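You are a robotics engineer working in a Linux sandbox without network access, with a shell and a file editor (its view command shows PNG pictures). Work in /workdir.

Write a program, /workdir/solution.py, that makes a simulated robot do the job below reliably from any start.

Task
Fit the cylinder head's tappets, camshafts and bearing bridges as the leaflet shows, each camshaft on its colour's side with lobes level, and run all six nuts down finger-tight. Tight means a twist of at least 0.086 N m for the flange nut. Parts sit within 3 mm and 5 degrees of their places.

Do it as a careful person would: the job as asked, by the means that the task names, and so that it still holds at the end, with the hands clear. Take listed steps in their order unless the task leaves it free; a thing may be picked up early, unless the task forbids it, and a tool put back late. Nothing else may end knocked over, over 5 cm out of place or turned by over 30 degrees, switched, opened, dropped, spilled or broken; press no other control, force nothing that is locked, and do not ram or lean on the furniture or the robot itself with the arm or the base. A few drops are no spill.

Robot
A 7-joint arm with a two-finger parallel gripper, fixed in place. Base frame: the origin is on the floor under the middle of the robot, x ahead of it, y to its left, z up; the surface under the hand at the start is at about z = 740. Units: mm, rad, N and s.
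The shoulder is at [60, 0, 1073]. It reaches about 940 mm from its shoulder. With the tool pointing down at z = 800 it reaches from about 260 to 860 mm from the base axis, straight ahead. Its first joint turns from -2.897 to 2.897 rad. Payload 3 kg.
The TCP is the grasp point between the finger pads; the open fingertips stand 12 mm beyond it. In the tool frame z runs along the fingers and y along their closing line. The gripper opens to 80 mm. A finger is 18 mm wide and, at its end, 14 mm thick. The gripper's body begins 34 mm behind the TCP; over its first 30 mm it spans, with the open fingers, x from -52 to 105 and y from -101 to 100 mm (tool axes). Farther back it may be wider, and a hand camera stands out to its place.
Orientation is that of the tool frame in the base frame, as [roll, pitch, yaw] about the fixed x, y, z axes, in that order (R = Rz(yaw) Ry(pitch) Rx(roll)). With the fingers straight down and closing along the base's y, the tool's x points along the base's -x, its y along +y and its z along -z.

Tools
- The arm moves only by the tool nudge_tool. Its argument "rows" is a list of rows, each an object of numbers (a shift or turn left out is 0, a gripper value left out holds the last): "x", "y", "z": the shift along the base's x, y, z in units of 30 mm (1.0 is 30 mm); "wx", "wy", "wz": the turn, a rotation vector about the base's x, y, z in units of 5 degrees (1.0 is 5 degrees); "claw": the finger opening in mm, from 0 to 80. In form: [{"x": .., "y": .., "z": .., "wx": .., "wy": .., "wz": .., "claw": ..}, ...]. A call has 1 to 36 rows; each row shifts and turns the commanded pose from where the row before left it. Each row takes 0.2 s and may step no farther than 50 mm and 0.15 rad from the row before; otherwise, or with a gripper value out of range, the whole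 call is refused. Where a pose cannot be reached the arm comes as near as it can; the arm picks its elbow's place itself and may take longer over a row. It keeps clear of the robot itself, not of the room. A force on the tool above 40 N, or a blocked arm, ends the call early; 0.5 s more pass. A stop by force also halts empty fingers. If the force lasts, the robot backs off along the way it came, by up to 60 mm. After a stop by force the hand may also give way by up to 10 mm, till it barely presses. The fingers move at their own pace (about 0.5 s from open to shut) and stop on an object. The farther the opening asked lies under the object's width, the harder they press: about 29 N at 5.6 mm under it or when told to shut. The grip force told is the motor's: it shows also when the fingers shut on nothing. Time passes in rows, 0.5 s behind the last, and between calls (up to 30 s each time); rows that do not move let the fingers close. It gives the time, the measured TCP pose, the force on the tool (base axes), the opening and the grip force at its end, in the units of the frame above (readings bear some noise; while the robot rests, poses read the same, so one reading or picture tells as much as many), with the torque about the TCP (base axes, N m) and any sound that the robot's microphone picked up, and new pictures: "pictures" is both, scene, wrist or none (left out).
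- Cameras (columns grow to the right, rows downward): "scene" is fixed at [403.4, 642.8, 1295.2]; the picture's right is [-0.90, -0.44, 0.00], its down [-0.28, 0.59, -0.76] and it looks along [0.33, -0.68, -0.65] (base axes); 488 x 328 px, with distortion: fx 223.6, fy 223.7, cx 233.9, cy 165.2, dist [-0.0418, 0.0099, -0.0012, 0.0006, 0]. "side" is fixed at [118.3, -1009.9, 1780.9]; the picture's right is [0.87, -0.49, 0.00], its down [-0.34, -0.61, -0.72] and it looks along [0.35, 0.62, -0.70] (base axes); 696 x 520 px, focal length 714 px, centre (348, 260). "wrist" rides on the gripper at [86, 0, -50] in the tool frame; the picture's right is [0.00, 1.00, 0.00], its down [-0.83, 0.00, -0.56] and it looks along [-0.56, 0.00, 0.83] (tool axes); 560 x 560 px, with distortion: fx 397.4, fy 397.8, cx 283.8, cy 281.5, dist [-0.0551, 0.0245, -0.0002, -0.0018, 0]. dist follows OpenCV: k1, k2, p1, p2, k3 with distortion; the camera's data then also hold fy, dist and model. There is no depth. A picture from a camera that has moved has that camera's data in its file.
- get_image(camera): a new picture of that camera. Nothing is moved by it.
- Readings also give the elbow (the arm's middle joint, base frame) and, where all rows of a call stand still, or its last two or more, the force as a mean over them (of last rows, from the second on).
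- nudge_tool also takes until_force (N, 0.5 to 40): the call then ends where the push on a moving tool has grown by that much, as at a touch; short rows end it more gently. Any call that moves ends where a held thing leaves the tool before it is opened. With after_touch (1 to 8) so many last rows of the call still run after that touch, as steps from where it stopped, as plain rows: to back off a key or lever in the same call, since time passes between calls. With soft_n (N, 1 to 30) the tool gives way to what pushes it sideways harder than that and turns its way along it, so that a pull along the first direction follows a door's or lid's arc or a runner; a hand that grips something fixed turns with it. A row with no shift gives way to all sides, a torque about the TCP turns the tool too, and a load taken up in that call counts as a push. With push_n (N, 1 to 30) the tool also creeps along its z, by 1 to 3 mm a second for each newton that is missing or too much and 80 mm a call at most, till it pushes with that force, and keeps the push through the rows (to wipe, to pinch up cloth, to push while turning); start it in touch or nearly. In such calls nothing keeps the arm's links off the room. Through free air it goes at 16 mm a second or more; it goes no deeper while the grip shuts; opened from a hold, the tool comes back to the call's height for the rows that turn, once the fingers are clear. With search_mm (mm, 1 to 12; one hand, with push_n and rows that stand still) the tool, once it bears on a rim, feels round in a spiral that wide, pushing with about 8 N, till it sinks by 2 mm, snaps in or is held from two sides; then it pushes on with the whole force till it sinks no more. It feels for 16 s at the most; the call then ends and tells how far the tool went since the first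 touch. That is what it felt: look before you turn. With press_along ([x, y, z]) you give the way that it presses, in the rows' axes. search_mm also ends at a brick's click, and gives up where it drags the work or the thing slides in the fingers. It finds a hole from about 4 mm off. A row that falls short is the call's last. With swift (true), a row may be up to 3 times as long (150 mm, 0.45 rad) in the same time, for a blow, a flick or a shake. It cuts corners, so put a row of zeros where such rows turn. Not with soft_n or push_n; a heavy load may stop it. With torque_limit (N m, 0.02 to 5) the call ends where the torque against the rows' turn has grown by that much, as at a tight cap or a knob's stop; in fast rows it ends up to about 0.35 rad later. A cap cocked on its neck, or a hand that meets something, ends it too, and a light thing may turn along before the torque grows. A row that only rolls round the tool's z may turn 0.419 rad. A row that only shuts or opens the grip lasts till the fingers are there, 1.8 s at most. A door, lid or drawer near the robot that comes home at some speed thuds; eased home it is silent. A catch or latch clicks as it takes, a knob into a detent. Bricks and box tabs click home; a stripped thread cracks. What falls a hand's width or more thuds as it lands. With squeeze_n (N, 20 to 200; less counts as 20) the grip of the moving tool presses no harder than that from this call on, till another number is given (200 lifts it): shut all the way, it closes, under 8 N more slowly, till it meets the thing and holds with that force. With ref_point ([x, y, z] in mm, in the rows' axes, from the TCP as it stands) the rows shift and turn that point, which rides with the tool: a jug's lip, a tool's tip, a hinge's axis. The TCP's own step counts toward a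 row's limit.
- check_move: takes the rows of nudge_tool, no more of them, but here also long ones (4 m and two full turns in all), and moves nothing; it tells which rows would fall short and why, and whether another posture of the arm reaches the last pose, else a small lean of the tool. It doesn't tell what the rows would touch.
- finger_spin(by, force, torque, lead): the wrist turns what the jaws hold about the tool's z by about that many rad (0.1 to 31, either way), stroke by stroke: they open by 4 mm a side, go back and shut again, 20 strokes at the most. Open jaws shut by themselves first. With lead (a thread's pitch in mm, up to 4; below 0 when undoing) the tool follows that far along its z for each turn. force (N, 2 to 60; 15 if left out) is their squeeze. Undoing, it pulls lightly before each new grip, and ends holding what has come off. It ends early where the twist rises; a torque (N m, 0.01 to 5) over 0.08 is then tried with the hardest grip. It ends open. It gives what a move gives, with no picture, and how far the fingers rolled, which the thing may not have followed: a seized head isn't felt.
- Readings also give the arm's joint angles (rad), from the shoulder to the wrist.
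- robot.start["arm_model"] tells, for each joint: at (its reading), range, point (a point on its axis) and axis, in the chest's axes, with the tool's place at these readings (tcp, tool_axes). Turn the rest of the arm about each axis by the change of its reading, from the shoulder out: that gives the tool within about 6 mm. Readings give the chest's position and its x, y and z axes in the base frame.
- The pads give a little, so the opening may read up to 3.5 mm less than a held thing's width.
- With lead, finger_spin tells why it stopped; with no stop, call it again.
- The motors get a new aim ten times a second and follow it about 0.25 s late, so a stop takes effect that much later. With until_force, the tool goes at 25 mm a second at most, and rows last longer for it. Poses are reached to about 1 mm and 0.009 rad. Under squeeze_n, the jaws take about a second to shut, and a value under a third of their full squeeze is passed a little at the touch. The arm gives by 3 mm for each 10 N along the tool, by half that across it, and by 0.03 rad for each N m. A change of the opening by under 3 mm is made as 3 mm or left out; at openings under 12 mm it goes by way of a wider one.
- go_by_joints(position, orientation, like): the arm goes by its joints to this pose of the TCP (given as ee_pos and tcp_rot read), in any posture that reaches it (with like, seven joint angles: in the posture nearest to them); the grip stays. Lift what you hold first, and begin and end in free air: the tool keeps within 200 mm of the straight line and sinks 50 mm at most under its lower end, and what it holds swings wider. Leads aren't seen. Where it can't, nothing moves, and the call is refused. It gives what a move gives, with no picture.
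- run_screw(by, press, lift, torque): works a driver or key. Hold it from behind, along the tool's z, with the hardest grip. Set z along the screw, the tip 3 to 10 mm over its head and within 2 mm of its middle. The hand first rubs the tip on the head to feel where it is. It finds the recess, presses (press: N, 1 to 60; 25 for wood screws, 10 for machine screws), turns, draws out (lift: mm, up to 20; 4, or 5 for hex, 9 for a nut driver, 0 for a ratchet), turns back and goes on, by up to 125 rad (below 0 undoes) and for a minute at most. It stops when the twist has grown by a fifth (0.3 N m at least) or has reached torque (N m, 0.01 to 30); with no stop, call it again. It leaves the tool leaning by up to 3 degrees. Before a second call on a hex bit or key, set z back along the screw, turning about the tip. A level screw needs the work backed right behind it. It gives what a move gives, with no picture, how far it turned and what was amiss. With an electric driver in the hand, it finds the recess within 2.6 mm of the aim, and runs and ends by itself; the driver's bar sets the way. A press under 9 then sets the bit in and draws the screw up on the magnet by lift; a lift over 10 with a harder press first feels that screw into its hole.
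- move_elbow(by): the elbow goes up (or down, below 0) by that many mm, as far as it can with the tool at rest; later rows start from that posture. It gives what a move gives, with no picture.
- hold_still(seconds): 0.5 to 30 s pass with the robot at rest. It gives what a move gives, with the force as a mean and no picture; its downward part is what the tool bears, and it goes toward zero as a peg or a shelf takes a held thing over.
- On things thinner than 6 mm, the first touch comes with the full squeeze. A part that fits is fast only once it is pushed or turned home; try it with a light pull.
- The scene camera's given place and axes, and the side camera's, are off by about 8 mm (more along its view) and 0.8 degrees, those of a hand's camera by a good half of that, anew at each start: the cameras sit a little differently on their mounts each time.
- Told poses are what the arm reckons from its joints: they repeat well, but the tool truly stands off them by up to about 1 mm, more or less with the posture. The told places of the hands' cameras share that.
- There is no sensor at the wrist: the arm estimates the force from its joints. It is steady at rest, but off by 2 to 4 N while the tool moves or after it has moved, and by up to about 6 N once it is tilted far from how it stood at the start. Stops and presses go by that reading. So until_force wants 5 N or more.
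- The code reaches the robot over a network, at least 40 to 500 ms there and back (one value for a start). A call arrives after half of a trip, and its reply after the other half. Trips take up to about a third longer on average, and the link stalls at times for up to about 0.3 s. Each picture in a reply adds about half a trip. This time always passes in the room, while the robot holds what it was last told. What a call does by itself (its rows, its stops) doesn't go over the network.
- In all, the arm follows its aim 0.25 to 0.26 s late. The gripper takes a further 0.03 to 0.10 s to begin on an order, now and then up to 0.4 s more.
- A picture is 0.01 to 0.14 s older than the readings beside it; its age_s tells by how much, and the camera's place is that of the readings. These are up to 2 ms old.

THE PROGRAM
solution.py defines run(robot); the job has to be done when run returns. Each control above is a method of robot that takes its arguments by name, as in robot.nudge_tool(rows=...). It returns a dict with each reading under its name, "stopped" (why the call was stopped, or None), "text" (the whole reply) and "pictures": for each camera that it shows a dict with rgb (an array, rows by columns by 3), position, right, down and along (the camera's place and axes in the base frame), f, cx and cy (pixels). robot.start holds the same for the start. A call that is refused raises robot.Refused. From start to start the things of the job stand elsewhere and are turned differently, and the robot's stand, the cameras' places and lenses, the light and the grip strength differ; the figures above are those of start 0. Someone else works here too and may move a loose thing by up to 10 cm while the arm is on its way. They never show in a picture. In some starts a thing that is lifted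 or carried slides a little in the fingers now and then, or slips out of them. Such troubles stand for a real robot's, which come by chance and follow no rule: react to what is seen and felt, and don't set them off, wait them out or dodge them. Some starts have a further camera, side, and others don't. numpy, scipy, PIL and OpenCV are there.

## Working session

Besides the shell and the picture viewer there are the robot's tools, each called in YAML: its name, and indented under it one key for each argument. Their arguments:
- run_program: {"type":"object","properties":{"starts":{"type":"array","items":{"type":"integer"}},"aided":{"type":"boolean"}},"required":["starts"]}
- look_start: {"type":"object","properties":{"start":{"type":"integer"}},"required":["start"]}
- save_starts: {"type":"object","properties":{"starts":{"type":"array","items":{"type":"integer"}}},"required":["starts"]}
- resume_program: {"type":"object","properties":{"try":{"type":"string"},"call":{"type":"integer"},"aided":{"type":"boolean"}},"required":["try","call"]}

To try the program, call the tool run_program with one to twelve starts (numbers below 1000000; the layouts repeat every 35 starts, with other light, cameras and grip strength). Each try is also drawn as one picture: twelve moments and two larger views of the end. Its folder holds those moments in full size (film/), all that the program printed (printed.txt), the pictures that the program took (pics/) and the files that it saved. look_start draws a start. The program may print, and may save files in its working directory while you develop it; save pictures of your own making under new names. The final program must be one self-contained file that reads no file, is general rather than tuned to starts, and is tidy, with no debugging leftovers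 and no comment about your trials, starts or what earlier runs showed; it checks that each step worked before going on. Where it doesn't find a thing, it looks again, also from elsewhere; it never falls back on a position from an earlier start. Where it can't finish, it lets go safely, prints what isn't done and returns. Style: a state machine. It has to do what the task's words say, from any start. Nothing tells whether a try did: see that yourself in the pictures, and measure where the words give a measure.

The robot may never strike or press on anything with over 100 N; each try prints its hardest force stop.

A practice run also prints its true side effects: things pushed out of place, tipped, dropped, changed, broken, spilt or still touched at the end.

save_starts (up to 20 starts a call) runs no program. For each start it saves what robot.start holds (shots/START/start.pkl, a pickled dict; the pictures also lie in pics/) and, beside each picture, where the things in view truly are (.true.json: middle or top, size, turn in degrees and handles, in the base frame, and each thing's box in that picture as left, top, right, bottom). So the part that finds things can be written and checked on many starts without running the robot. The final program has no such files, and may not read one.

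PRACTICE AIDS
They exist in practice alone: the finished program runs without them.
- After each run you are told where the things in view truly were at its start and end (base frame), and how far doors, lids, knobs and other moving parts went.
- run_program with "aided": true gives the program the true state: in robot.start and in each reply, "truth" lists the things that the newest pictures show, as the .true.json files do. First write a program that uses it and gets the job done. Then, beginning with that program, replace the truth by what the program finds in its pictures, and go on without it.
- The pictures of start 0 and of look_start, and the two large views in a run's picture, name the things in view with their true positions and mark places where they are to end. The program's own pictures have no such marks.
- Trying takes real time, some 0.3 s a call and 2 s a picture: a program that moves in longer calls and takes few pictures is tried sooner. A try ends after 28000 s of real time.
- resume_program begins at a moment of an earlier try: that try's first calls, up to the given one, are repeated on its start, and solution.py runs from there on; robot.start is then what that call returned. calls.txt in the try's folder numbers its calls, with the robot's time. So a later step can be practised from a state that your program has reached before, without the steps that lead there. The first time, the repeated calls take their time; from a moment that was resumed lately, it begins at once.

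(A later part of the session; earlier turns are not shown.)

```bash
cd /workdir && cat src/c_vision.py
```

```text
# ---------------------------------------------------------------- vision

MOUNT = frame((86.3, 0, -50.8), Y, (-0.827, 0, -0.5622), (-0.5622, 0, 0.827))
MOUNT_PLAY, HEAD_PLAY = (5, 5, 5, 0.01, 0.01, 0.01), (8, 8, 2, 0, 0, 0.05)
CLOSING_IN = (5, 4, 3, 3, 2, 2)    # how far from a shape's edges, in pixels, those of the picture are sought


class View:
    """One picture with its camera; for the hand's camera also the tool's pose and the fingers."""

    def __init__(self, picture, opening=None, correction=np.eye(4)):
        self.rgb = picture['rgb']
        self.tones = cv2.GaussianBlur(np.sqrt(self.rgb.astype(np.float32) + 8) * 16, (0, 0), 0.6)
        self.focal = np.array([picture['f'], picture.get('fy', picture['f'])])
        self.centre = np.array([picture['cx'], picture['cy']])
        self.lens = np.array(picture.get('dist', [0] * 5), float)
        self.told = frame(picture['position'], picture['right'], picture['down'], picture['along'])
        self.camera = self.told @ correction
        self.tool = self.told @ inv(MOUNT)
        self.opening = opening  #dev
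        self.fingers = self.silhouette(corners_of(hand_shape(opening)[0], self.tool) if opening is not None else ())

    def project(self, points):
        """Pixels of points, and whether they lie in the picture."""
        local = (points - at(self.camera)) @ self.camera[:3, :3]
        x, y = (np.clip(local[..., i] / np.maximum(local[..., 2], 1), -1.5, 1.5) for i in (0, 1))
        k1, k2, p1, p2, k3 = self.lens
        r = x * x + y * y
        gain = 1 + r * (k1 + r * (k2 + r * k3))
        pixels = np.stack([x * gain + 2 * p1 * x * y + p2 * (r + 2 * x * x),
                           y * gain + 2 * p2 * x * y + p1 * (r + 2 * y * y)], -1) * self.focal + self.centre
        size = np.array(self.rgb.shape[1::-1])
        return pixels, (local[..., 2] > 10) & np.all((pixels > 3) & (pixels < size - 4), -1)

    def silhouette(self, bodies):
        """A mask of the pixels that show convex bodies, which are given by their corners."""
        mask = np.zeros(self.rgb.shape[:2], np.uint8)
        for corners in bodies:
            outline = cv2.convexHull(self.project(corners)[0].astype(np.int32))
            cv2.fillConvexPoly(mask, outline, 1)
            cv2.polylines(mask, [outline], True, 1, 7)
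        return mask

    def blinded(self, pixels, blinds=()):
        """Which pixels show the fingers, or one of the convex bodies `blinds`."""
        return self.sample(self.fingers | self.silhouette(blinds) if blinds else self.fingers, pixels) > 0

    def shows(self, points, covers=()):
        """Which points are in the picture, and hidden neither by the fingers nor by (shape, pose) covers."""
        pixels, shown = self.project(points)
        shown &= ~self.blinded(pixels)
        for shape, pose in covers:
            if shown.any():
                back = inv(pose)
                shown[shown] = ~shape.hides(carried(back, points[shown]), carried(back, at(self.camera)), 0.3)
        return shown

    @staticmethod
    def sample(image, pixels):
        where = [pixels[..., 1], pixels[..., 0]]
        if image.ndim == 2:
            return ndimage.map_coordinates(image, where, order=0, mode='nearest')
        return np.stack([ndimage.map_coordinates(image[..., i], where, order=1, mode='nearest') for i in range(3)], -1)

    def edge_offsets(self, pixels, normals, reach):
        """Along each normal, the offset in pixels of the likeliest edge within reach, and its contrast."""
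        steps = np.arange(-reach - 1, reach + 1.01, 0.5)
        profile = self.sample(self.tones, pixels[:, None] + steps[None, :, None] * normals[:, None])
        slope = norm(profile[:, 2:] - profile[:, :-2], axis=2) / np.sqrt(3)
        peak = (slope[:, 1:-1] >= slope[:, :-2]) & (slope[:, 1:-1] > slope[:, 2:])
        merit = peak * slope[:, 1:-1] * np.exp(-(steps[2:-2] / reach) ** 2)
        best, rows = merit.argmax(1) + 1, np.arange(len(pixels))
        before, top, after = (slope[rows, best + i] for i in (-1, 0, 1))
        offsets = steps[best + 1] + 0.25 * (before - after) / np.minimum(before - 2 * top + after, -1e-6)
        return offsets, np.where(merit.max(1) > 0, top, 0)


def measure_edges(shape, pose, view, reach, covers):
    """Compares a shape's edges with a picture: points, pixels per mm across them, offsets and contrasts."""
    edges = traced_in(pose, shape.edges(carried(inv(pose), at(view.camera))))
    edges = edges[view.shows(edges[:, 0], covers)]
    points = edges[:, 0]
    pixels = view.project(points)[0]
    jacobian = np.stack([view.project(points + 0.05 * axis)[0] - pixels for axis in (X, Y, Z)], -1) / 0.05
    tangents = unit(np.einsum('nij,nj->ni', jacobian, edges[:, 1]))
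    normals = np.c_[-tangents[:, 1], tangents[:, 0]]
    offsets, contrasts = view.edge_offsets(pixels, normals, reach)
    return points, np.einsum('ni,nij->nj', normals, jacobian), offsets, contrasts


def weights_of(offsets, contrasts, reach):
    return (contrasts > 4) * np.minimum(contrasts / 16, 1) / (1 + (offsets / max(0.4, reach / 4)) ** 2)


def twist_rows(points, gradients, pose):
    """How the edge offsets change with a shift and a turn in the axes of a pose."""
    moments = np.cross(points - at(pose), gradients)
    return np.c_[gradients @ pose[:3, :3], moments @ pose[:3, :3]]


def twisted(twist):
    return shift(*twist[:3]) @ turn(twist[3:])


def fit(shape, pose, views, freedom, reaches, covers=(), pivot=None):
    """Moves a shape onto its edges in the pictures. Returns its pose and the share of its edges that are found.

    `freedom` gives how far each of the three shifts and three turns may be expected to go (0 holds it),
    in the frame `pivot`, which is the shape's own by default.
    """
    freedom, gone = np.asarray(freedom, float), np.zeros(6)
    pivot = pose if pivot is None else pivot
    riding = inv(pivot) @ pose
    found = np.zeros(0)
    for reach in reaches:
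        points, gradients, offsets, contrasts = (np.concatenate(column) for column in zip(
            *(measure_edges(shape, pivot @ riding, view, reach, covers) for view in views)))
        rows = twist_rows(points, gradients, pivot) * freedom
        weighted = rows.T * weights_of(offsets, contrasts, reach)
        step = np.linalg.solve(weighted @ rows + 2 * np.eye(6), weighted @ offsets - 2 * gone)
        gone += step
        pivot = pivot @ twisted(step * freedom)
        slack = 0.5 + 0.15 * norm(gradients, axis=1)
        found = (np.abs(offsets - rows @ step) < slack) * np.clip(contrasts / 4 - 0.7, 0, 1)
    return pivot @ riding, found.sum() / max(len(found), 0.25 * len(shape.curves))


def twists(x=(0,), y=(0,), z=(0,), roll=(0,), pitch=(0,), yaw=(0,)):
    """All combinations of some shifts and of some turns, which are given in degrees."""
    return np.array(list(product(x, y, z, roll, pitch, yaw))) * [1, 1, 1, DEG, DEG, DEG]


def best_first(findings):
    """Sorts tuples that begin with a score."""
    return sorted(findings, key=lambda finding: -finding[0])


def best_fit(shape, pose, views, freedom, starts, covers=(), pivot=None, reluctance=0.004):
    """The best of the fits that begin at a pose displaced by each of the twists `starts`, in the frame `pivot`.

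    Each mm of displacement counts against a fit as much as the share `reluctance` of its edges.
    """
    pivot = pose if pivot is None else pivot

    def tried(start, reaches):
        found, quality = fit(shape, start, views, freedom, reaches, covers, start @ inv(pose) @ pivot)
        change = inv(pivot) @ found @ inv(pose) @ pivot
        return quality - reluctance * norm(at(change)) - 0.15 * norm(turn_of(change)[:2]), found, quality

    rough = best_first(tried(pivot @ twisted(start) @ inv(pivot) @ pose, (7, 5, 3)) for start in starts)
    return best_first(tried(found, CLOSING_IN) for _, found, _ in rough[:4])[0][1:]


def reconcile(head, views):
    """Finds the head in each picture by itself. Then shifts it and the camera's mount so that the pictures agree."""
    marks = lifted(oblong(-80, 80, -60, 60), 10)
    yaws = heading(head[:, 0]) + np.arange(-8, 9, 2) * DEG
    sightings = []
    for view in views:
        pose = Plan([view], at(head), 200, 2).seek(HEAD, shift(z=DECK), yaws, 1)[0][1]
        pose = fit(HEAD, pose, [view], (4, 4, 6, 0.01, 0.01, 0.02), (6, 6, 5, 4, 3, 3, 2))[0]
        sightings.append(view.project(carried(pose, marks))[0])

    def misfit(values):
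        mount, moved = (values * np.r_[MOUNT_PLAY, HEAD_PLAY]).reshape(2, 6)
        for view in views:
            view.camera = view.told @ twisted(mount)
        shown = [view.project(carried(head @ twisted(moved), marks))[0] for view in views]
        return np.r_[np.ravel(shown) - np.ravel(sightings), 0.5 * values]

    values = optimize.least_squares(misfit, np.zeros(12), loss='soft_l1').x
    misfit(values)
    return head @ twisted(values[6:] * HEAD_PLAY)


def calibrate(head, marks, views, reaches):
    """Refines the head's pose and the way that the hand camera truly sits on its mount.

    `marks` are (shape, pose) of round things on the bench that serve as further landmarks.
    """
    correction = inv(views[0].told) @ views[0].camera
    poses = [head] + [pose for _, pose in marks]
    freedom = np.r_[MOUNT_PLAY, HEAD_PLAY, np.tile([3, 3, 0.3, 0, 0, 0], len(marks))]
    for reach in reaches:
        matrix, vector = np.eye(len(freedom)), np.zeros(len(freedom))
        vector[:6] = -np.r_[at(correction), turn_of(correction)] / freedom[:6]
        for view in views:
            for i, shape in enumerate([HEAD] + [shape for shape, _ in marks]):
                covers = [(HEAD, poses[0])] if i else []
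                points, gradients, offsets, contrasts = measure_edges(shape, poses[i], view, reach, covers)
                rows = np.zeros((len(points), len(freedom)))
                rows[:, :6] = -twist_rows(points, gradients, view.camera)
                rows[:, 6 * i + 6:6 * i + 12] = twist_rows(points, gradients, poses[i])
                rows *= freedom
                weighted = rows.T * weights_of(offsets, contrasts, reach)
                matrix += weighted @ rows
                vector += weighted @ offsets
        steps = (np.linalg.solve(matrix, vector) * freedom).reshape(-1, 6)
        correction = correction @ twisted(steps[0])
        poses = [pose @ twisted(step) for pose, step in zip(poses, steps[1:])]
        for view in views:
            view.camera = view.told @ correction
    return poses[0], correction


def tints(rgb, ground):
    """How far colours are blue, red, grey, wooden and dark against the ground's brightness, from 0 to 1."""
    r, g, b = np.moveaxis(rgb.astype(np.float32) + 6, -1, 0)
    return {'blue': np.clip(((b - r) / (b + r) - 0.08) / 0.15, 0, 1),
            'red': np.clip(((r - g) / (r + g) - 0.7 * np.abs(g - b) / (g + b) - 0.08) / 0.15, 0, 1),
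            'grey': np.clip((0.28 - (r - b) / (r + b)) / 0.12, 0, 1),
            'wood': np.clip(((r - b) / (r + b) - 0.12) / 0.1, 0, 1),
            'dark': np.clip((0.75 - g / (ground + 6)) / 0.3, 0, 1),
            'light': np.clip((g / (ground + 6) - 0.35) / 0.3, 0, 1)}


class Plan:
    """The pictures laid onto a level plane: a grid of edge directions and tints in which shapes are sought."""

    def __init__(self, views, centre, half, step, blinds=()):
        self.step, self.z = step, centre[2]
        self.origin = np.array(centre[:2]) - half
        self.eye = np.mean([at(view.camera) for view in views], 0)
        run = np.arange(0, 2 * half, step)
        self.points = np.stack(np.broadcast_arrays(
            self.origin[0] + run[:, None], self.origin[1] + run[None, :], self.z), -1)
        self.seen, self.layers = np.zeros(self.points.shape[:2]), {}
        for view in views:
            self.add(view, blinds)
        self.layers = {name: layer / np.maximum(self.seen, 1) for name, layer in self.layers.items()}

    def add(self, view, blinds):
        pixels, shown = view.project(self.points)
        shown &= ~view.blinded(pixels, blinds)
        if shown.sum() < 50:
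            return
        pixels = pixels.astype(np.float32)
        spread = np.median(norm(np.diff(pixels, axis=0), axis=-1)[shown[1:]])
        rgb, tones = (cv2.remap(cv2.GaussianBlur(image, (0, 0), 0.3 + 0.35 * spread), pixels, None, cv2.INTER_LINEAR)
                      for image in (view.rgb, view.tones))
        slope = np.gradient(tones, axis=0) + 1j * np.gradient(tones, axis=1)
        energy = ndimage.gaussian_filter((np.abs(slope) ** 2).mean(-1), 0.7)
        floor = 6 + 4 * np.median(energy[shown])
        ground = ndimage.grey_closing(ndimage.uniform_filter(rgb[..., 1].astype(np.float32), 3), int(36 / self.step))
        layers = tints(rgb, ground)
        layers['edge'] = ndimage.gaussian_filter((slope ** 2).mean(-1), 0.7) / (energy + floor)
        for name, layer in layers.items():
            self.layers[name] = self.layers.get(name, 0) + layer * shown
        self.seen += shown

    def covers(self, point, radius):
        """Whether the pictures show all the plane round a point."""
        cells = np.rint((point[:2] + ring(radius, corners=8) - self.origin) / self.step).astype(int)
        return bool(np.all((cells >= 0) & (cells < len(self.seen))) and self.seen[tuple(cells.T)].all())

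    def match(self, shape, pose):
        """How well a shape, posed relative to the plane and seen from above, matches at each cell."""
        size = int((shape.radius + 12) * 1.5 / self.step)

        def stamp(points, values):
            cells = np.rint(points[:, :2] / self.step).astype(int)
            kernel = np.zeros((2 * size + 1,) * 2, type(values.flat[0]))
            np.add.at(kernel, tuple(np.clip(size - cells, 0, 2 * size).T), values / len(values))
            return kernel

        eye = carried(inv(pose), 1e4 * Z)
        edges = traced_in(pose, shape.edges(eye))
        kernel = stamp(edges[:, 0], -np.exp(-2j * heading(edges[:, 1].T)))
        score = signal.fftconvolve(self.layers['edge'], kernel, 'same').real
        for tint, spots in shape.spots.items():
            spots = np.concatenate(spots)
            spots = carried(pose, spots[~shape.hides(spots, eye)])
            if len(spots):
                kernel = stamp(spots, np.full(len(spots), 0.7 / len(shape.spots)))
                score = score + signal.fftconvolve(self.layers[tint], kernel, 'same')
        return score

    def match_at(self, stance, yaw, places):
        """How well a shape in a stance matches at places off the plane. The plan has to be of one picture."""
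        def behind(layer, points):
            x, y, z = (origins[:, i, None] + points[:, i].astype(np.float32) for i in range(3))
            scale = np.float32((self.z - self.eye[2]) / self.step) / np.minimum(z, -1)
            rows, columns = (np.clip(run * scale + np.float32(start), 0, len(self.seen) - 1).astype(np.int32)
                             for run, start in zip((x, y), (self.eye[:2] - self.origin) / self.step + 0.5))
            return self.layers[layer][rows, columns]

        origins, sight = (places - self.eye).astype(np.float32), self.eye - places.mean(0)
        pose = turn(yaw * Z) @ stance.pose
        edges = traced_in(pose, stance.shape.edges(carried(inv(pose), sight)))
        tangents = edges[:, 1] - edges[:, 1, 2:] * sight / sight[2]
        lines = (behind('edge', edges[:, 0]) @ -np.exp(-2j * heading(tangents.T))).real / max(1, len(edges))
        tinted = [behind(tint, carried(turn(yaw * Z), spots)).mean(1) for tint, spots in stance.spots.items()]
        return lines + np.prod(tinted, 0)

    def seek(self, shape, rest, yaws, count):
        """The best matching poses of a shape with their scores. `rest` is its pose over the origin."""
        if not self.layers:
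            return []
        scores = np.array([self.match(shape, flat(0, 0, -self.z, yaw) @ rest).astype(np.float32) for yaw in yaws])
        best = scores.max(0)
        peaks = np.argwhere(best == ndimage.maximum_filter(best, int(14 / self.step)))
        peaks = peaks[np.argsort(-best[tuple(peaks.T)])[:count]]
        return [(best[i, j], flat(*self.points[i, j, :2], 0, yaws[scores[:, i, j].argmax()]) @ rest) for i, j in peaks]


def sweep(stances, places, views, step, covers):
    """Tries small shapes at many places. Yields the best (score, pose) pairs of each stance and yaw."""
    tiles = np.unique(places // 100, axis=0, return_inverse=True)[1].ravel()
    batches, seen = [], np.zeros(len(places))
    for view in views:
        shown = view.shows(places + 12 * Z, covers)
        if shown.any():
            middle = places[shown].mean(0)
            plan = Plan([view], middle, 40 + min(400, 1.3 * np.abs(places[shown] - middle).max()), step)
            batches += [(plan, shown & (tiles == tile)) for tile in np.unique(tiles[shown]) if plan.layers]
            seen += shown
    for stance in stances:
        for yaw in np.array(stance.yaws) * DEG:
            scores = np.zeros(len(places))
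            for plan, chosen in batches:
                scores[chosen] += plan.match_at(stance, yaw, places[chosen]) / (seen[chosen] + 0.3)
            for _ in range(5):
                place, score = places[scores.argmax()], scores.max()
                scores[norm(places - place, axis=1) < 14] = 0
                if score > 0.3:
                    yield score, flat(*place, yaw) @ stance.pose


def other_things(views, head):
    """The leaflet and whatever else stands behind the head, as solids in the head's frame: where no wood shows."""
    grid = np.moveaxis(np.mgrid[-750:750:6, 120:520:6], 0, -1).astype(float)
    points = carried(head, np.concatenate([grid, np.full_like(grid[..., :1], -98)], -1))
    warmths = []
    for view in views:
        r, g, b = np.moveaxis(cv2.GaussianBlur(view.rgb, (0, 0), 1.5).astype(np.float32) + 3, -1, 0)
        warmths.append((r - b) / (r + b) * (r < 1.7 * g))
    wood = np.percentile(warmths, 70)
    seen, bare = np.zeros((2,) + grid.shape[:2], bool)
    for view, warmth in zip(views, warmths):
        pixels, shown = view.project(points)
        shown &= ~view.blinded(pixels, [carried(head, HEAD_BULK)])
        wooden = cv2.morphologyEx((warmth > 0.75 * wood).astype(np.uint8), cv2.MORPH_OPEN, np.ones((13, 13)))
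        bare |= shown & (view.sample(wooden, pixels) > 0)
        seen |= shown
    labels, count = ndimage.label(ndimage.binary_opening(seen & ~bare, np.ones((9, 9))))
    solids = []
    for mask in (labels == label for label in range(1, count + 1)):
        front = np.array([grid[i, mask[i].argmax()] for i in np.flatnonzero(mask.any(1))])
        if np.ptp(front[:, 0]) < 250 or np.median(front[:, 1]) > 380:
            solids.append(Prism(hull(grid[mask]), -100, 40))
            continue
        gap = len(front) // 3
        slope = np.median((front[gap:, 1] - front[:-gap, 1]) / (front[gap:, 0] - front[:-gap, 0]))
        foot = flat(0, np.median(front[:, 1] - slope * front[:, 0]) - 9, -100, np.arctan(slope))
        along = carried(inv(foot), lifted(front, -100))
        along = along[np.abs(along[:, 1]) < 30, 0]
        solids += [Prism(oblong(along.min() - 8, along.max() + 8, height * np.tan(30 * DEG), 260), 0, height + 18, foot)
                   for height in range(0, 270, 18)]
    return solids
```

```bash
cd /workdir && cat src/d_arm.py
```

```text
# ---------------------------------------------------------------- the arm and the room round it

DOWN = turn(np.pi * Y)


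def hand(yaw, pitch=0.0, roll=0.0):
    """The tool pointing down with its camera looking towards yaw. A positive pitch lifts the camera's side."""
    return turn(yaw * Z) @ turn(np.array([roll, pitch, 0])) @ DOWN


def attitude(pose):
    """Yaw, pitch and roll of a tool pose, as `hand` takes them."""
    upright = pose @ DOWN
    quaternion = Rotation.from_matrix(upright[:3, :3]).as_quat()
    yaw = 2 * np.arctan2(quaternion[2], quaternion[3])
    roll, pitch, _ = turn_of(turn(-yaw * Z) @ upright)
    return wrap(yaw), pitch, roll


WRIST_JOINT = skin([Prism(ring(70, corners=12), -60, 0)], 12)


@cache
def hand_points(opening):
    fingers, body, wrist = hand_shape(opening)
    return np.r_[skin(fingers, 4), skin(body, 8), skin(wrist, 12)]


class Terrain:
    """How high things stand at each place on the bench."""

    CELL = 2.0

    def __init__(self, bodies):
        """`bodies` are the corners of convex bodies."""
        spread = np.concatenate(bodies or [X[None]])[:, :2]
        self.origin = spread.min(0) - 30
        self.heights = np.full(((np.ptp(spread, axis=0) + 60) / self.CELL).astype(int), TABLE - 1, np.float32)
        self.grown = {0: self.heights}
        layers = []
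        for corners in bodies:
            levels = np.linspace(corners[:, 2].mean(), corners[:, 2].max(), 6)
            layers += [(top, corners[corners[:, 2] >= bottom]) for bottom, top in zip([0, *levels[1:-1]], levels[1:])]
        for top, corners in sorted(layers, key=lambda layer: layer[0]):
            outline = cv2.convexHull(np.ascontiguousarray(self.cells(corners)[:, ::-1]))
            cv2.fillConvexPoly(self.heights, outline, float(top))

    def cells(self, points):
        cells = np.rint((points[..., :2] - self.origin) / self.CELL).astype(np.int32)
        return np.clip(cells, 0, np.array(self.heights.shape, np.int32) - 1)

    def height(self, points, berth=0):
        if berth not in self.grown:
            disc = cv2.getStructuringElement(cv2.MORPH_ELLIPSE, (2 * int(berth / self.CELL) + 1,) * 2)
            self.grown[berth] = cv2.dilate(self.heights, disc)
        cells = self.cells(points)
        return self.grown[berth][cells[..., 0], cells[..., 1]]

    def headroom(self, points, berth):
        """How far points could sink before they come onto something that is within `berth` sideways."""
        return (points[:, 2] - self.height(points, berth)).min()

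    def in_sight(self, point, eye):
        line = point + np.linspace(0, 1, 150)[1:, None] * (eye - point)
        return self.headroom(line[norm(line - point, axis=1) > 22], 2) > 0


class Arm:
    """Moves the tool between poses and keeps the pose last asked for."""

    LONGEST, SHORTEST = 714, 222

    def __init__(self, robot):
        self.robot, self.reply = robot, robot.start
        self.shoulder = (np.array(robot.start['chest position'])
                         + np.array(robot.start['arm_model']['point'][0]) @ np.array(robot.start['chest axes']))
        self.aim = self.measured()

    def measured(self):
        rotation = Rotation.from_euler('xyz', self.reply['tcp_rot'])
        return shift(*self.reply['ee_pos']) @ turn(rotation.as_rotvec())

    @property
    def opening(self):
        return self.reply['gripper_width']

    def twist(self, pose):
        """How far the last joint is from the middle of its range at a pose."""
        return wrap(attitude(pose)[0] - heading(at(pose) - self.shoulder) - 45 * DEG)

    def wrist(self, pose):
        """Where the forearm ends at a pose."""
        axis = pose[:3, 2]
        behind = at(pose) - 207 * axis
        return behind + 88 * unit(np.cross(axis, np.cross(self.shoulder - behind, axis)))

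    def stretch(self, pose, rising=False):
        """How far the wrist is from the shoulder at a pose, or how near it comes as the tool rises from there."""
        way = self.wrist(pose) - self.shoulder
        return norm(way[:2] if rising and way[2] < 0 else way)

    def bulk(self, pose, points):
        """The tool's `points` at a pose, with those of the wrist joint."""
        return np.r_[carried(pose, points), self.wrist(pose) + WRIST_JOINT]

    def strain(self, pose):
        """0 at an easy pose, growing towards the arm's limits, and infinite beyond them."""
        stretch, twist = self.stretch(pose), abs(self.twist(pose))
        if not self.SHORTEST < stretch < self.LONGEST or twist > 148 * DEG:
            return np.inf
        return (max(0, stretch - self.LONGEST + 25) / 25 + max(0, self.SHORTEST + 60 - stretch) / 60
                + max(0, twist / DEG - 120) / 28)

    @staticmethod
    def rows(start, poses, stride, swing):
        rows = []
        for pose in poses:
            way, rotation = at(pose) - at(start), turn_of(pose @ inv(start))
            count = int(max(norm(way) / stride, norm(rotation) / swing)) + 1
            steps = np.r_[way / 30, rotation / (5 * DEG)] / count
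            rows += [dict(zip(('x', 'y', 'z', 'wx', 'wy', 'wz'), map(float, steps))) for _ in range(count)]
            start = pose
        return rows

    def reaches(self, poses):
        """Asks the robot whether it can go through these poses."""
        poses = poses[::-(1 + len(poses) // 30)][::-1]
        return not self.robot.check_move(rows=self.rows(self.aim, poses, 4000, 1.5)).get('would fall short')

    def follow(self, poses, stride=30, claw=None, **options):
        """Goes through poses by rows of at most `stride`. Returns whether it came to the last one."""
        rows = self.rows(self.aim, poses, stride, 0.145)
        if claw is not None:
            rows[0]['claw'] = float(claw)
        self.aim = poses[-1]
        for first in range(0, len(rows), 36):
            self.reply = self.robot.nudge_tool(rows=rows[first:first + 36], **options)
            if self.reply['stopped']:
                break
        there = self.measured()
        if self.reply['stopped'] or not alike(there, self.aim, 6, 0.04):
            self.aim = there
            return False
        return True

    def feel(self, goal, force, stride, enough):
        """Goes straight to a pose, or till it touches something. Returns how far short of the pose it stays.

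        A touch farther off than `enough` is tried again, as the arm's estimate of the force may err.
        """
        short = norm(at(goal) - at(self.aim))
        for _ in range(3):
            if self.follow([goal], stride, until_force=force):
                return 0.0
            before, short = short, norm(at(goal) - at(self.aim))
            if short < enough or before - short < 1.5 or 'left the tool' in (self.reply['stopped'] or ''):
                break
        return short

    def settle(self, goal):
        """Takes out what the tool has stayed off a pose, unless something is in the way."""
        error = at(goal) - at(self.measured())
        if norm(error) > 0.8:
            self.follow([shift(*error) @ self.aim], 2, until_force=6)

    def rise(self, height, stride=30, **options):
        return self.follow([shift(z=height) @ self.aim], stride, **options)

    def grip(self, opening):
        self.reply = self.robot.nudge_tool(rows=[{'claw': float(opening)}])
        return self.opening

    def press(self, force, **options):
        self.reply = self.robot.nudge_tool(rows=[{'z': 0.0}] * 5, push_n=force, press_along=[0, 0, -1], **options)
        self.aim = self.measured()

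    def spin(self, **options):
        """Turns what is between the fingers, stroke by stroke. Returns how far they have rolled."""
        self.reply = self.robot.finger_spin(**options)
        self.aim = self.measured()
        return self.reply['fingers rolled']

    def skewed(self):
        """Whether the elbow has drifted so far to one side that it hampers the arm."""
        return abs(self.reply['joint angles'][2]) > 0.8

    def flipped(self):
        """Whether the wrist has turned over, so that it can hardly bend."""
        return abs(self.reply['joint angles'][4]) > 1.9

    def unfold(self, terrain, points):
        """Leans and shifts the hand away from the robot's body, while it is too near to rise past the shoulder."""
        for _ in range(3):
            if self.stretch(self.aim, rising=True) > self.SHORTEST - 10:
                return
            out = unit((at(self.aim) - self.shoulder) * (1, 1, 0))
            side = np.cross(Z, out)
            steps = (shift(*20 * way) @ turn(lean * DEG * side, at(self.aim)) @ self.aim
                     for lean in (9, 0) for way in (out, 0 * out, side, -side, -Z))
            clear = (pose for pose in steps
                     if terrain.headroom(self.bulk(pose, points), 4) > 3 and self.reaches([pose]))
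            for pose in islice(clear, 1):
                self.follow([pose], 10)

    def square_up(self, terrain, points):
        """Goes up into free air, and there brings the elbow and the wrist back into their plain posture."""
        def free(bearing):
            return flat(*self.shoulder[:2], TABLE + 450, bearing) @ shift(450) @ hand(45 * DEG)

        bearings = heading(at(self.aim) - self.shoulder) + np.array([0, -0.6, 0.6, -1.1, 1.1])
        for bearing in bearings:
            way = self.route(free(bearing), terrain, points)
            if way and self.reaches(way) and self.follow(way):
                return self.swing_to(free(bearing), bearing)
        for _ in range(20 * self.flipped()):    # the hand leans over as it rises, so it goes step by step
            if at(self.aim)[2] > TABLE + 380:
                return self.swing_to(free(bearings[0]), bearings[0])
            self.rise(28, until_force=20)

    def swing_to(self, pose, bearing):
        """Goes through free air to a pose, with the elbow over the line from the shoulder to the hand."""
        with suppress(self.robot.Refused):
            self.reply = self.robot.go_by_joints(
                position=at(pose).tolist(), orientation=Rotation.from_matrix(pose[:3, :3]).as_euler('xyz').tolist(),
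                like=[float(wrap(bearing)), 0.0, 0.0, 2.0, 0.0, 1.1, -45 * DEG])
            self.aim = self.measured()

    def route(self, goal, terrain, points):
        """A way to a goal on which `points` (in the tool's frame) keep clear of the terrain, or None."""
        def spread(pose):
            out = at(pose) - self.shoulder
            return np.array([norm(out[:2]), heading(out), at(pose)[2], self.twist(pose), *attitude(pose)[1:]])

        def gathered(radius, bearing, z, twist, pitch, roll):
            position = self.shoulder + radius * np.array([np.cos(bearing), np.sin(bearing), 0])
            return shift(*position[:2], z) @ hand(twist + bearing + 45 * DEG, pitch, roll)

        first, last = spread(self.aim), spread(goal)
        wound = -self.reply['joint angles'][6] - 45 * DEG
        first[3] = wound + wrap(first[3] - wound)
        change = np.abs(last - first)
        length = norm(at(goal) - at(self.aim)) + 120 * (change[1] + change[3:].sum())
        shares = np.linspace(0, 1, 3 + int(length / 10))[:, None]
        least, ways = min(self.SHORTEST, self.stretch(self.aim), self.stretch(goal)) - 15, []
        for inward in (0, 70, 150, -70):
            way = first + shares * (last - first)
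            way[:, 0] -= inward * np.sin(np.pi * shares[:, 0])
            berths = np.where(np.minimum(shares, 1 - shares)[:, 0] * length < 15, 4, 14)
            way[:, 2] += [max(0, 12 - terrain.headroom(self.bulk(gathered(*stop), points), berth))
                          for stop, berth in zip(way, berths)]
            slopes = 1.2 * length * np.abs(shares - shares.T)
            way[:, 2] = (ndimage.maximum_filter1d(way[:, 2], 3) - slopes).max(1)
            poses = [gathered(*stop) for stop in way]
            if all(least < self.stretch(pose) < self.LONGEST + 4 for pose in poses):
                ways.append((way[:, 2].max() + abs(inward), inward, poses))
                if way[:, 2].max() < max(first[2], last[2]) + 60:
                    break
        return self.thinned(min(ways)[2] + [goal]) if ways else None

    def thinned(self, poses):
        """Leaves out the poses that lie on the straight way between their neighbours."""
        track = np.array([np.r_[at(pose), 100 * pose[:3, 0], 100 * pose[:3, 2]] for pose in [self.aim] + poses])
        kept, start = [], 0
        for end in range(2, len(track)):
            chord, between = track[end] - track[start], track[start + 1:end] - track[start]
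            aside = between - np.clip(between @ chord / (chord @ chord + 1e-9), 0, 1)[:, None] * chord
            if norm(aside, axis=1).max() > 3:
                start = end - 1
                kept.append(poses[start - 1])
        return kept + poses[-1:]
```

```bash
cd /workdir && cat src/e_kinds.py
```

```text
# ---------------------------------------------------------------- how each kind of part is handled

@dataclass(eq=False)
class Grasp:
    """The tool's pose in a part's frame, and its use: 'fit', 'aside', 'drag', 'push', 'wipe', 'tip' or 'roll'."""
    tool: np.ndarray
    cost: float
    use: str = 'fit'
    rest: np.ndarray = None    # the pose over the bench in which it puts the part down, if that isn't as laid out
    tilt: float = 0.0          # how many degrees from upright the part then comes to lie
    slack: float = 0.0         # how much wider or narrower than usual the part may be between the fingers
    bulge: float = 0.0         # how much wider than usual it is sure to be

    @property
    def shut(self):
        """Whether the part is only touched, with the fingers shut."""
        return self.use in ('push', 'wipe', 'tip')


@dataclass(eq=False)
class Kind:
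    shape: Shape
    rest: float          # height of its origin over the bench as it is laid out
    face: float          # height over its origin of the plane in which it is sought
    width: float         # between the fingers
    play: float          # how much wider the fingers open to take it
    turns: np.ndarray    # yaws that map it onto itself
    yaws: np.ndarray     # yaws at which it is sought
    step: float          # cell size at which it is sought
    score: float         # the least match that counts
    sure: float          # the least share of its edges that a close picture has to show
    certain: float       # the least score that close pictures have to give a fallen part
    peek: float          # height over the grasp from which it is measured
    entry: float         # height over its seat at which it begins to engage
    drop: float          # height over its seat from which it may be let go
    lodged: float        # height over its seat under which it has surely gone in
    push: float          # the force with which it is put in
    slew: float          # how far its yaw may be off when it has been seen from afar
    sway: tuple          # how far it tends to shift and turn in the fingers, in the tool's axes
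    rattle: tuple        # how far it can shift and turn in its seat
    grasps: list
    rescues: list        # further grasps, for a part that has fallen
    stances: list        # how it may lie when it has fallen; for a long part, how each of two marks on it may
    marks: np.ndarray = None    # where these marks are
    rolls: tuple = (0,)         # by how many degrees a long part may have rolled about them
    lies: list = None           # the poses over the bench in which a long part rests

    @property
    def name(self):
        return self.shape.name

    @property
    def long(self):
        return self.marks is not None

    @property
    def rolls_in_seat(self):
        return any(grasp.use == 'roll' for grasp in self.grasps)

    def is_in(self, off, distance, degrees):
        """Whether a part that is off its seat by a pose is within a distance and an angle of it, a roll apart."""
        axis = 0 if self.rolls_in_seat else 2
        return norm(at(off)) < distance and off[axis, axis] > np.cos(degrees * DEG) and off[2, 2] > np.cos(25 * DEG)

    def to_take(self, grasp):
        return 0 if grasp.shut else self.width + grasp.bulge + self.play + grasp.slack

    def to_leave(self, grasp):
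        return 0 if grasp.shut else self.width + grasp.bulge + 6 + grasp.slack

    def settled(self, pose, level):
        """The nearest pose in which the part rests on the bench."""
        lies = self.lies or [stance.pose @ turn((heading(stance.pose[2]) - heading(pose[2])) * Z)
                             for stance in self.stances]
        lie = max(lies, key=lambda lie: lie[2, :3] @ pose[2, :3])
        lean = np.cross(pose[:3, :3] @ lie[2, :3], Z)
        return shift(z=level + lie[2, 3] - at(pose)[2]) @ turn(unit(lean) * np.arcsin(norm(lean)), at(pose)) @ pose

    def through(self, first, second):
        """The poses of a long part whose marks are at about two points."""
        way, middle = unit(second - first), (first + second) / 2
        level = flat(*middle, heading(way) - heading(self.marks[1] - self.marks[0])) @ shift(*-self.marks.mean(0))
        sloped = turn(np.arcsin(way[2]) * unit(np.cross(way, Z)), middle) @ level
        return [shift(*slip * way) @ turn(roll * DEG * way, middle) @ sloped
                for roll in self.rolls for slip in (0, -7, 7)]


def lean_cost(degrees):
    return abs(degrees) / 12 + (degrees / 25) ** 2


def tipped(height, degrees):
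    return shift(z=height) @ turn(degrees * DEG * Y)


def turning_grasps(shape, lying, upside_down, back, ahead, slack):
    """Grasps on a round part that lies on its side or upside down.

    Those that lean far enough put it down a quarter turn nearer to upright, leaning the other way. The others
    only move it. The TCP stays `back` from the part's middle, and is `ahead` of it towards the top of a lying part.
    """
    def lowest(tool):
        return carried(tool, hand_points(40))[:, 2].min() - 1.5

    def hold(stance, yaw, pitch, x=0):
        tool = shift(x, 0, stance[2, 3]) @ hand(yaw * DEG, pitch * DEG) @ shift(z=-back)
        return inv(stance) @ shift(z=max(0, -lowest(tool))) @ tool

    grasps = []
    for stance, tilt, x in ((lying, 90, ahead), (upside_down, 180, 0)):
        for yaw, pitch, after in ((0, 46, -31), (0, 50, -27), (180, -28, 49), (180, -32, 45)):
            tool, leaning = hold(stance, yaw, pitch, x), hand(yaw * DEG, after * DEG)
            pose = leaning @ inv(tool)
            floor = min(lowest(leaning), carried(pose, shape.corners)[:, 2].min())
            grasps.append(Grasp(tool, (tilt - 90) / 8, 'aside', shift(*-at(pose)[:2], -floor) @ pose, tilt - 90, slack))
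        for yaw, pitch in product(range(0, 360, 30) if stance is lying else [0], (0, 15, -15, 30, -30, 44)):
            cost = tilt / 8 + (yaw % 180 > 0) + (yaw % 90 > 0)
            grasps.append(Grasp(hold(stance, yaw, pitch), cost, 'aside', stance, tilt, slack))
    return grasps


def tappet_kind(colour):
    shape, radius = TAPPETS[colour], BUCKET[colour]
    grasps = [Grasp(shift(z=13) @ hand(0, pitch * DEG), lean_cost(pitch), 'fit' if abs(pitch) < 20 else 'aside')
              for pitch in (0, 10, -10, 19, -19, 27, -27, 35, -35, 45)]
    crest = [2 * radius]
    side = {'dark': lattice([0], (-5, -2, 2, 5), crest), 'grey': lattice((-9, -5, 5, 9), (-5, 0, 5), crest),
            'light': lattice((-6, 6), (-5, 0, 5), crest)}
    stances = [Stance(shape, tipped(13, 0), range(1), {colour: dots(3.5, 26)}),
               Stance(shape, tipped(13, 180), range(1), {'grey': dots(radius - 5, 26), 'light': dots(6, 26)})]
    stances += [Stance(shape, tipped(radius, tilt), range(0, 180, 15), side) for tilt in (90, -90)]
    return Kind(shape, rest=13, face=13, width=2 * radius, play=12, turns=np.arange(0, 360, 15) * DEG,
                yaws=np.zeros(1), step=1.5, score=1.05, sure=0.4, certain=1.75, peek=45, entry=18, drop=9, lodged=13,
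                push=8, slew=0, sway=(2, 0.3, 1.5, 0.01, 0.05, 0), rattle=(0.5, 0.5, 3, 0.02, 0.02, 0),
                grasps=grasps, stances=stances,
                rescues=turning_grasps(shape, tipped(radius, 90), tipped(13, 180), back=7, ahead=0, slack=5))


def camshaft_kind(colour):
    def hold(roll, back, x=-48.6, yaw=180, pitch=0):
        return shift(x) @ turn(-roll * DEG * X) @ shift(z=back) @ hand(yaw * DEG, pitch * DEG)

    grasps, rescues = [], []
    for roll in (0, 6, -6, 12, -12, 18, -18):    # held across the second lobe it hangs in balance; by the shaft it tips
        bulge = 16 * np.cos(roll * DEG)
        grasps += [Grasp(hold(roll, 2, -31) @ shift(y=(bulge - 8) / 2), lean_cost(roll), bulge=bulge),
                   Grasp(hold(roll, 2), lean_cost(roll) + 6)]
    for roll, pitch, (x, yaw) in product((0, 6, -6, 12, -12), (0, 14, -14), ((-49, 180), (49, 0))):
        grasps.append(Grasp(hold(roll, 2, x, yaw, pitch), lean_cost(roll) + lean_cost(pitch) + (x > 0), 'roll'))
    leans = (-10, 0), (-48.6, 0), (0, 22), (0, -22), (5, 36), (5, -30)
    for roll in range(-70, 290, 8):    # the long way round where the short one would stand it on a lobe's nose
        after = roll - np.clip(roll, -24, 24)
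        rest = tipped(20.5, 3.8) @ turn(after * DEG * X)
        for (x, pitch), yaw, back in product(leans, (180, 0), (4, 8)):
            cost = abs(after) / 3 + lean_cost(pitch) + back / 4
            rescues.append(Grasp(hold(roll, back, x, yaw, pitch), cost, 'aside', rest, abs(after)))
    spots = {colour: lattice((-5, 0, 5), (-4, 4), [20]), 'grey': lattice((-4, 4), (-13, 13), [20])}
    return Kind(CAMSHAFTS[colour], rest=41.7, face=2, width=22, play=16, turns=np.zeros(1),
                yaws=np.arange(0, 360, 4) * DEG, step=2, score=0.55, sure=0.35, certain=1.9, peek=75, entry=16, drop=0,
                lodged=2.5, push=10, slew=0.02, sway=(2, 0.3, 1.5, 0.15, 0.05, 0.01),
                rattle=(2, 0.5, 1.5, 0.08, 0.01, 0.003), grasps=grasps, rescues=rescues,
                stances=[Stance(BAND, shift(z=11), range(0, 180, 30), spots)],
                marks=lattice((-50, 50), [0], [0]), rolls=tuple(range(0, 360, 30)), lies=[shift(z=41.7)])


def bridge_kind():
    grasps = [Grasp(shift(0, y, 7) @ hand(np.pi / 2, pitch * DEG), lean_cost(pitch) + abs(y) / 15,
                    'fit' if abs(y) < 35 else 'drag')
              for y in (0, -15, 15, -30, -50, -62, -72) for pitch in (0, 12, -12, 22, -22, 32, -32, 44)]
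    grasps += [Grasp(shift(0, -100, 6) @ hand(yaw, pitch * DEG), lean_cost(pitch) + 6, 'push')
               for yaw in (0, np.pi) for pitch in (0, -22, -30)]
    lies = [tipped(11, 0), tipped(9, 90), tipped(11, 180), tipped(9, 270)]
    rescues = []
    for lie, tilt, width, top in ((lies[1], 90, 22, 18), (lies[2], 180, 18, 22)):
        for yaw, pitch in ((0, -12), (np.pi, 12)):    # the fingertips' ends bear on one upper edge
            tool = shift(-width / 2, 0, top + 1) @ hand(yaw, pitch * DEG) @ shift(-5 * np.sign(pitch), 0, -12)
            rescues.append(Grasp(inv(lie) @ tool, 0, 'tip', tilt=tilt - 90))
        for y, yaw, pitch in product((0, -15, 15, -30, 30), (90, -90), (0, 12, -12, 22, -22, 32, -32, 44)):
            tool = shift(0, y, top - 2) @ hand(yaw * DEG, pitch * DEG)
            cost = lean_cost(pitch) + abs(y) / 15 + 8
            rescues.append(Grasp(inv(lie) @ tool, cost, 'aside', lie, tilt, bulge=width - 18))
    stances = [Stance(end, shift(z=half), range(0, 360, 24),
                      dict.fromkeys(('grey', 'light'), lattice((-5, 5), (8, 13), [2 * half])))
               for end, half in ((EYE, 11), (BUTT, 9))]
    return Kind(BRIDGE, rest=11, face=11, width=18, play=14, turns=np.array([0, np.pi]),
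                yaws=np.arange(0, 180, 3) * DEG, step=2, score=1.1, sure=0.45, certain=2.2, peek=50, entry=31.5, drop=2,
                lodged=12, push=8, slew=0.03, sway=(2, 0.3, 1.5, 0.005, 0.006, 0.01),
                rattle=(0.7, 0.7, 2, 0.01, 0.01, 0.005), grasps=grasps, rescues=rescues, stances=stances,
                marks=lattice([0], STUDS, [0]), rolls=(0, 90, 180, 270), lies=lies)


def nut_kind():
    leans = [(pitch, 0) for pitch in (0, 12, -12, 22, -22, 31, -31, 44)] + [(-22, -6), (-32, -6), (31, 6), (46, 6)]
    grasps = [Grasp(flat(0, 0, 10.3, skew * DEG) @ shift(off) @ hand(0, pitch * DEG) @ shift(z=-0.05 * abs(pitch)),
                    lean_cost(pitch) + abs(skew) / 15 + abs(off) / 2, 'aside' if pitch or skew else 'fit')
              for skew in (0, 10, -10, 20, -20, 30) for pitch, off in leans]
    lying, spots = tipped(7.4, 99) @ turn(30 * DEG * Z), {'dark': dots(5, 7), 'light': dots(15, 3)}
    stances = [Stance(NUT, tipped(6, 0), range(0, 60, 20), spots), Stance(NUT, tipped(6, 180), range(0, 60, 30), spots),
               Stance(NUT, lying, range(0, 360, 20), spots)]
    return Kind(NUT, rest=6, face=4, width=13, play=12, turns=np.arange(0, 360, 60) * DEG,
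                yaws=np.arange(0, 60, 12) * DEG, step=1.2, score=1.0, sure=0.35, certain=2.0, peek=40, entry=9.5,
                drop=5, lodged=11, push=6, slew=0.3, sway=(1, 0.3, 1, 0.005, 0.03, 0.01),
                rattle=(0.5, 0.5, 3, 0, 0, 0.3), grasps=grasps, stances=stances,
                rescues=turning_grasps(NUT, lying, tipped(6, 180), back=0, ahead=5.5, slack=3))


TAPPET_KINDS = {colour: tappet_kind(colour) for colour in SIDES}
CAMSHAFT_KINDS = {colour: camshaft_kind(colour) for colour in SIDES}
BRIDGE_KIND, NUT_KIND = bridge_kind(), nut_kind()
KINDS = [*CAMSHAFT_KINDS.values(), BRIDGE_KIND, *TAPPET_KINDS.values(), NUT_KIND]


@dataclass(eq=False)
class Seat:
    """Where a part belongs, in the head's frame, and in which step of the leaflet."""
    step: int
    kind: Kind
    pose: np.ndarray
    filled: bool = False
    failures: int = 0


@dataclass(eq=False)
class Part:
    """A loose part where it was last seen."""
    kind: Kind
    pose: np.ndarray
    score: float = 0.0       # how well it matched when it was sought
    measured: bool = False   # whether it has been seen from close by
    fallen: bool = False     # whether it may lie in any way
    seat: Seat = None        # the seat that it is partly in


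def leaflet_seats():
    seats = [Seat(step, TAPPET_KINDS[colour], shift(x, SIDES[colour], -5))
             for step, colour in ((2, 'blue'), (3, 'red')) for x in BORES]
    seats += [Seat(4, CAMSHAFT_KINDS[colour], shift(0, y, WALL_TOP)) for colour, y in SIDES.items()]
    seats += [Seat(5, BRIDGE_KIND, shift(x, 0, WALL_TOP + 11)) for x in WALLS]
    return seats + [Seat(6, NUT_KIND, shift(x, y, WALL_TOP + 28)) for x in (0, -100, 100) for y in STUDS]


@dataclass(eq=False)
class Move:
    """A part's way from where it lies to its seat, or to a better place on the bench if there is no seat."""
    cost: float
    part: Part
    grasp: Grasp
    pick: np.ndarray     # the tool's pose at the grasp
    place: np.ndarray    # the tool's pose at the end
    seat: Seat = None
    held: np.ndarray = field(init=False)    # the part's pose in the tool's frame
    goal: np.ndarray = field(init=False)    # the part's pose at the end
    bias: np.ndarray = field(init=False)    # from where the tool is to where it is told to be

    def __post_init__(self):
        self.held = inv(self.grasp.tool)
        self.goal = self.place @ self.held
```

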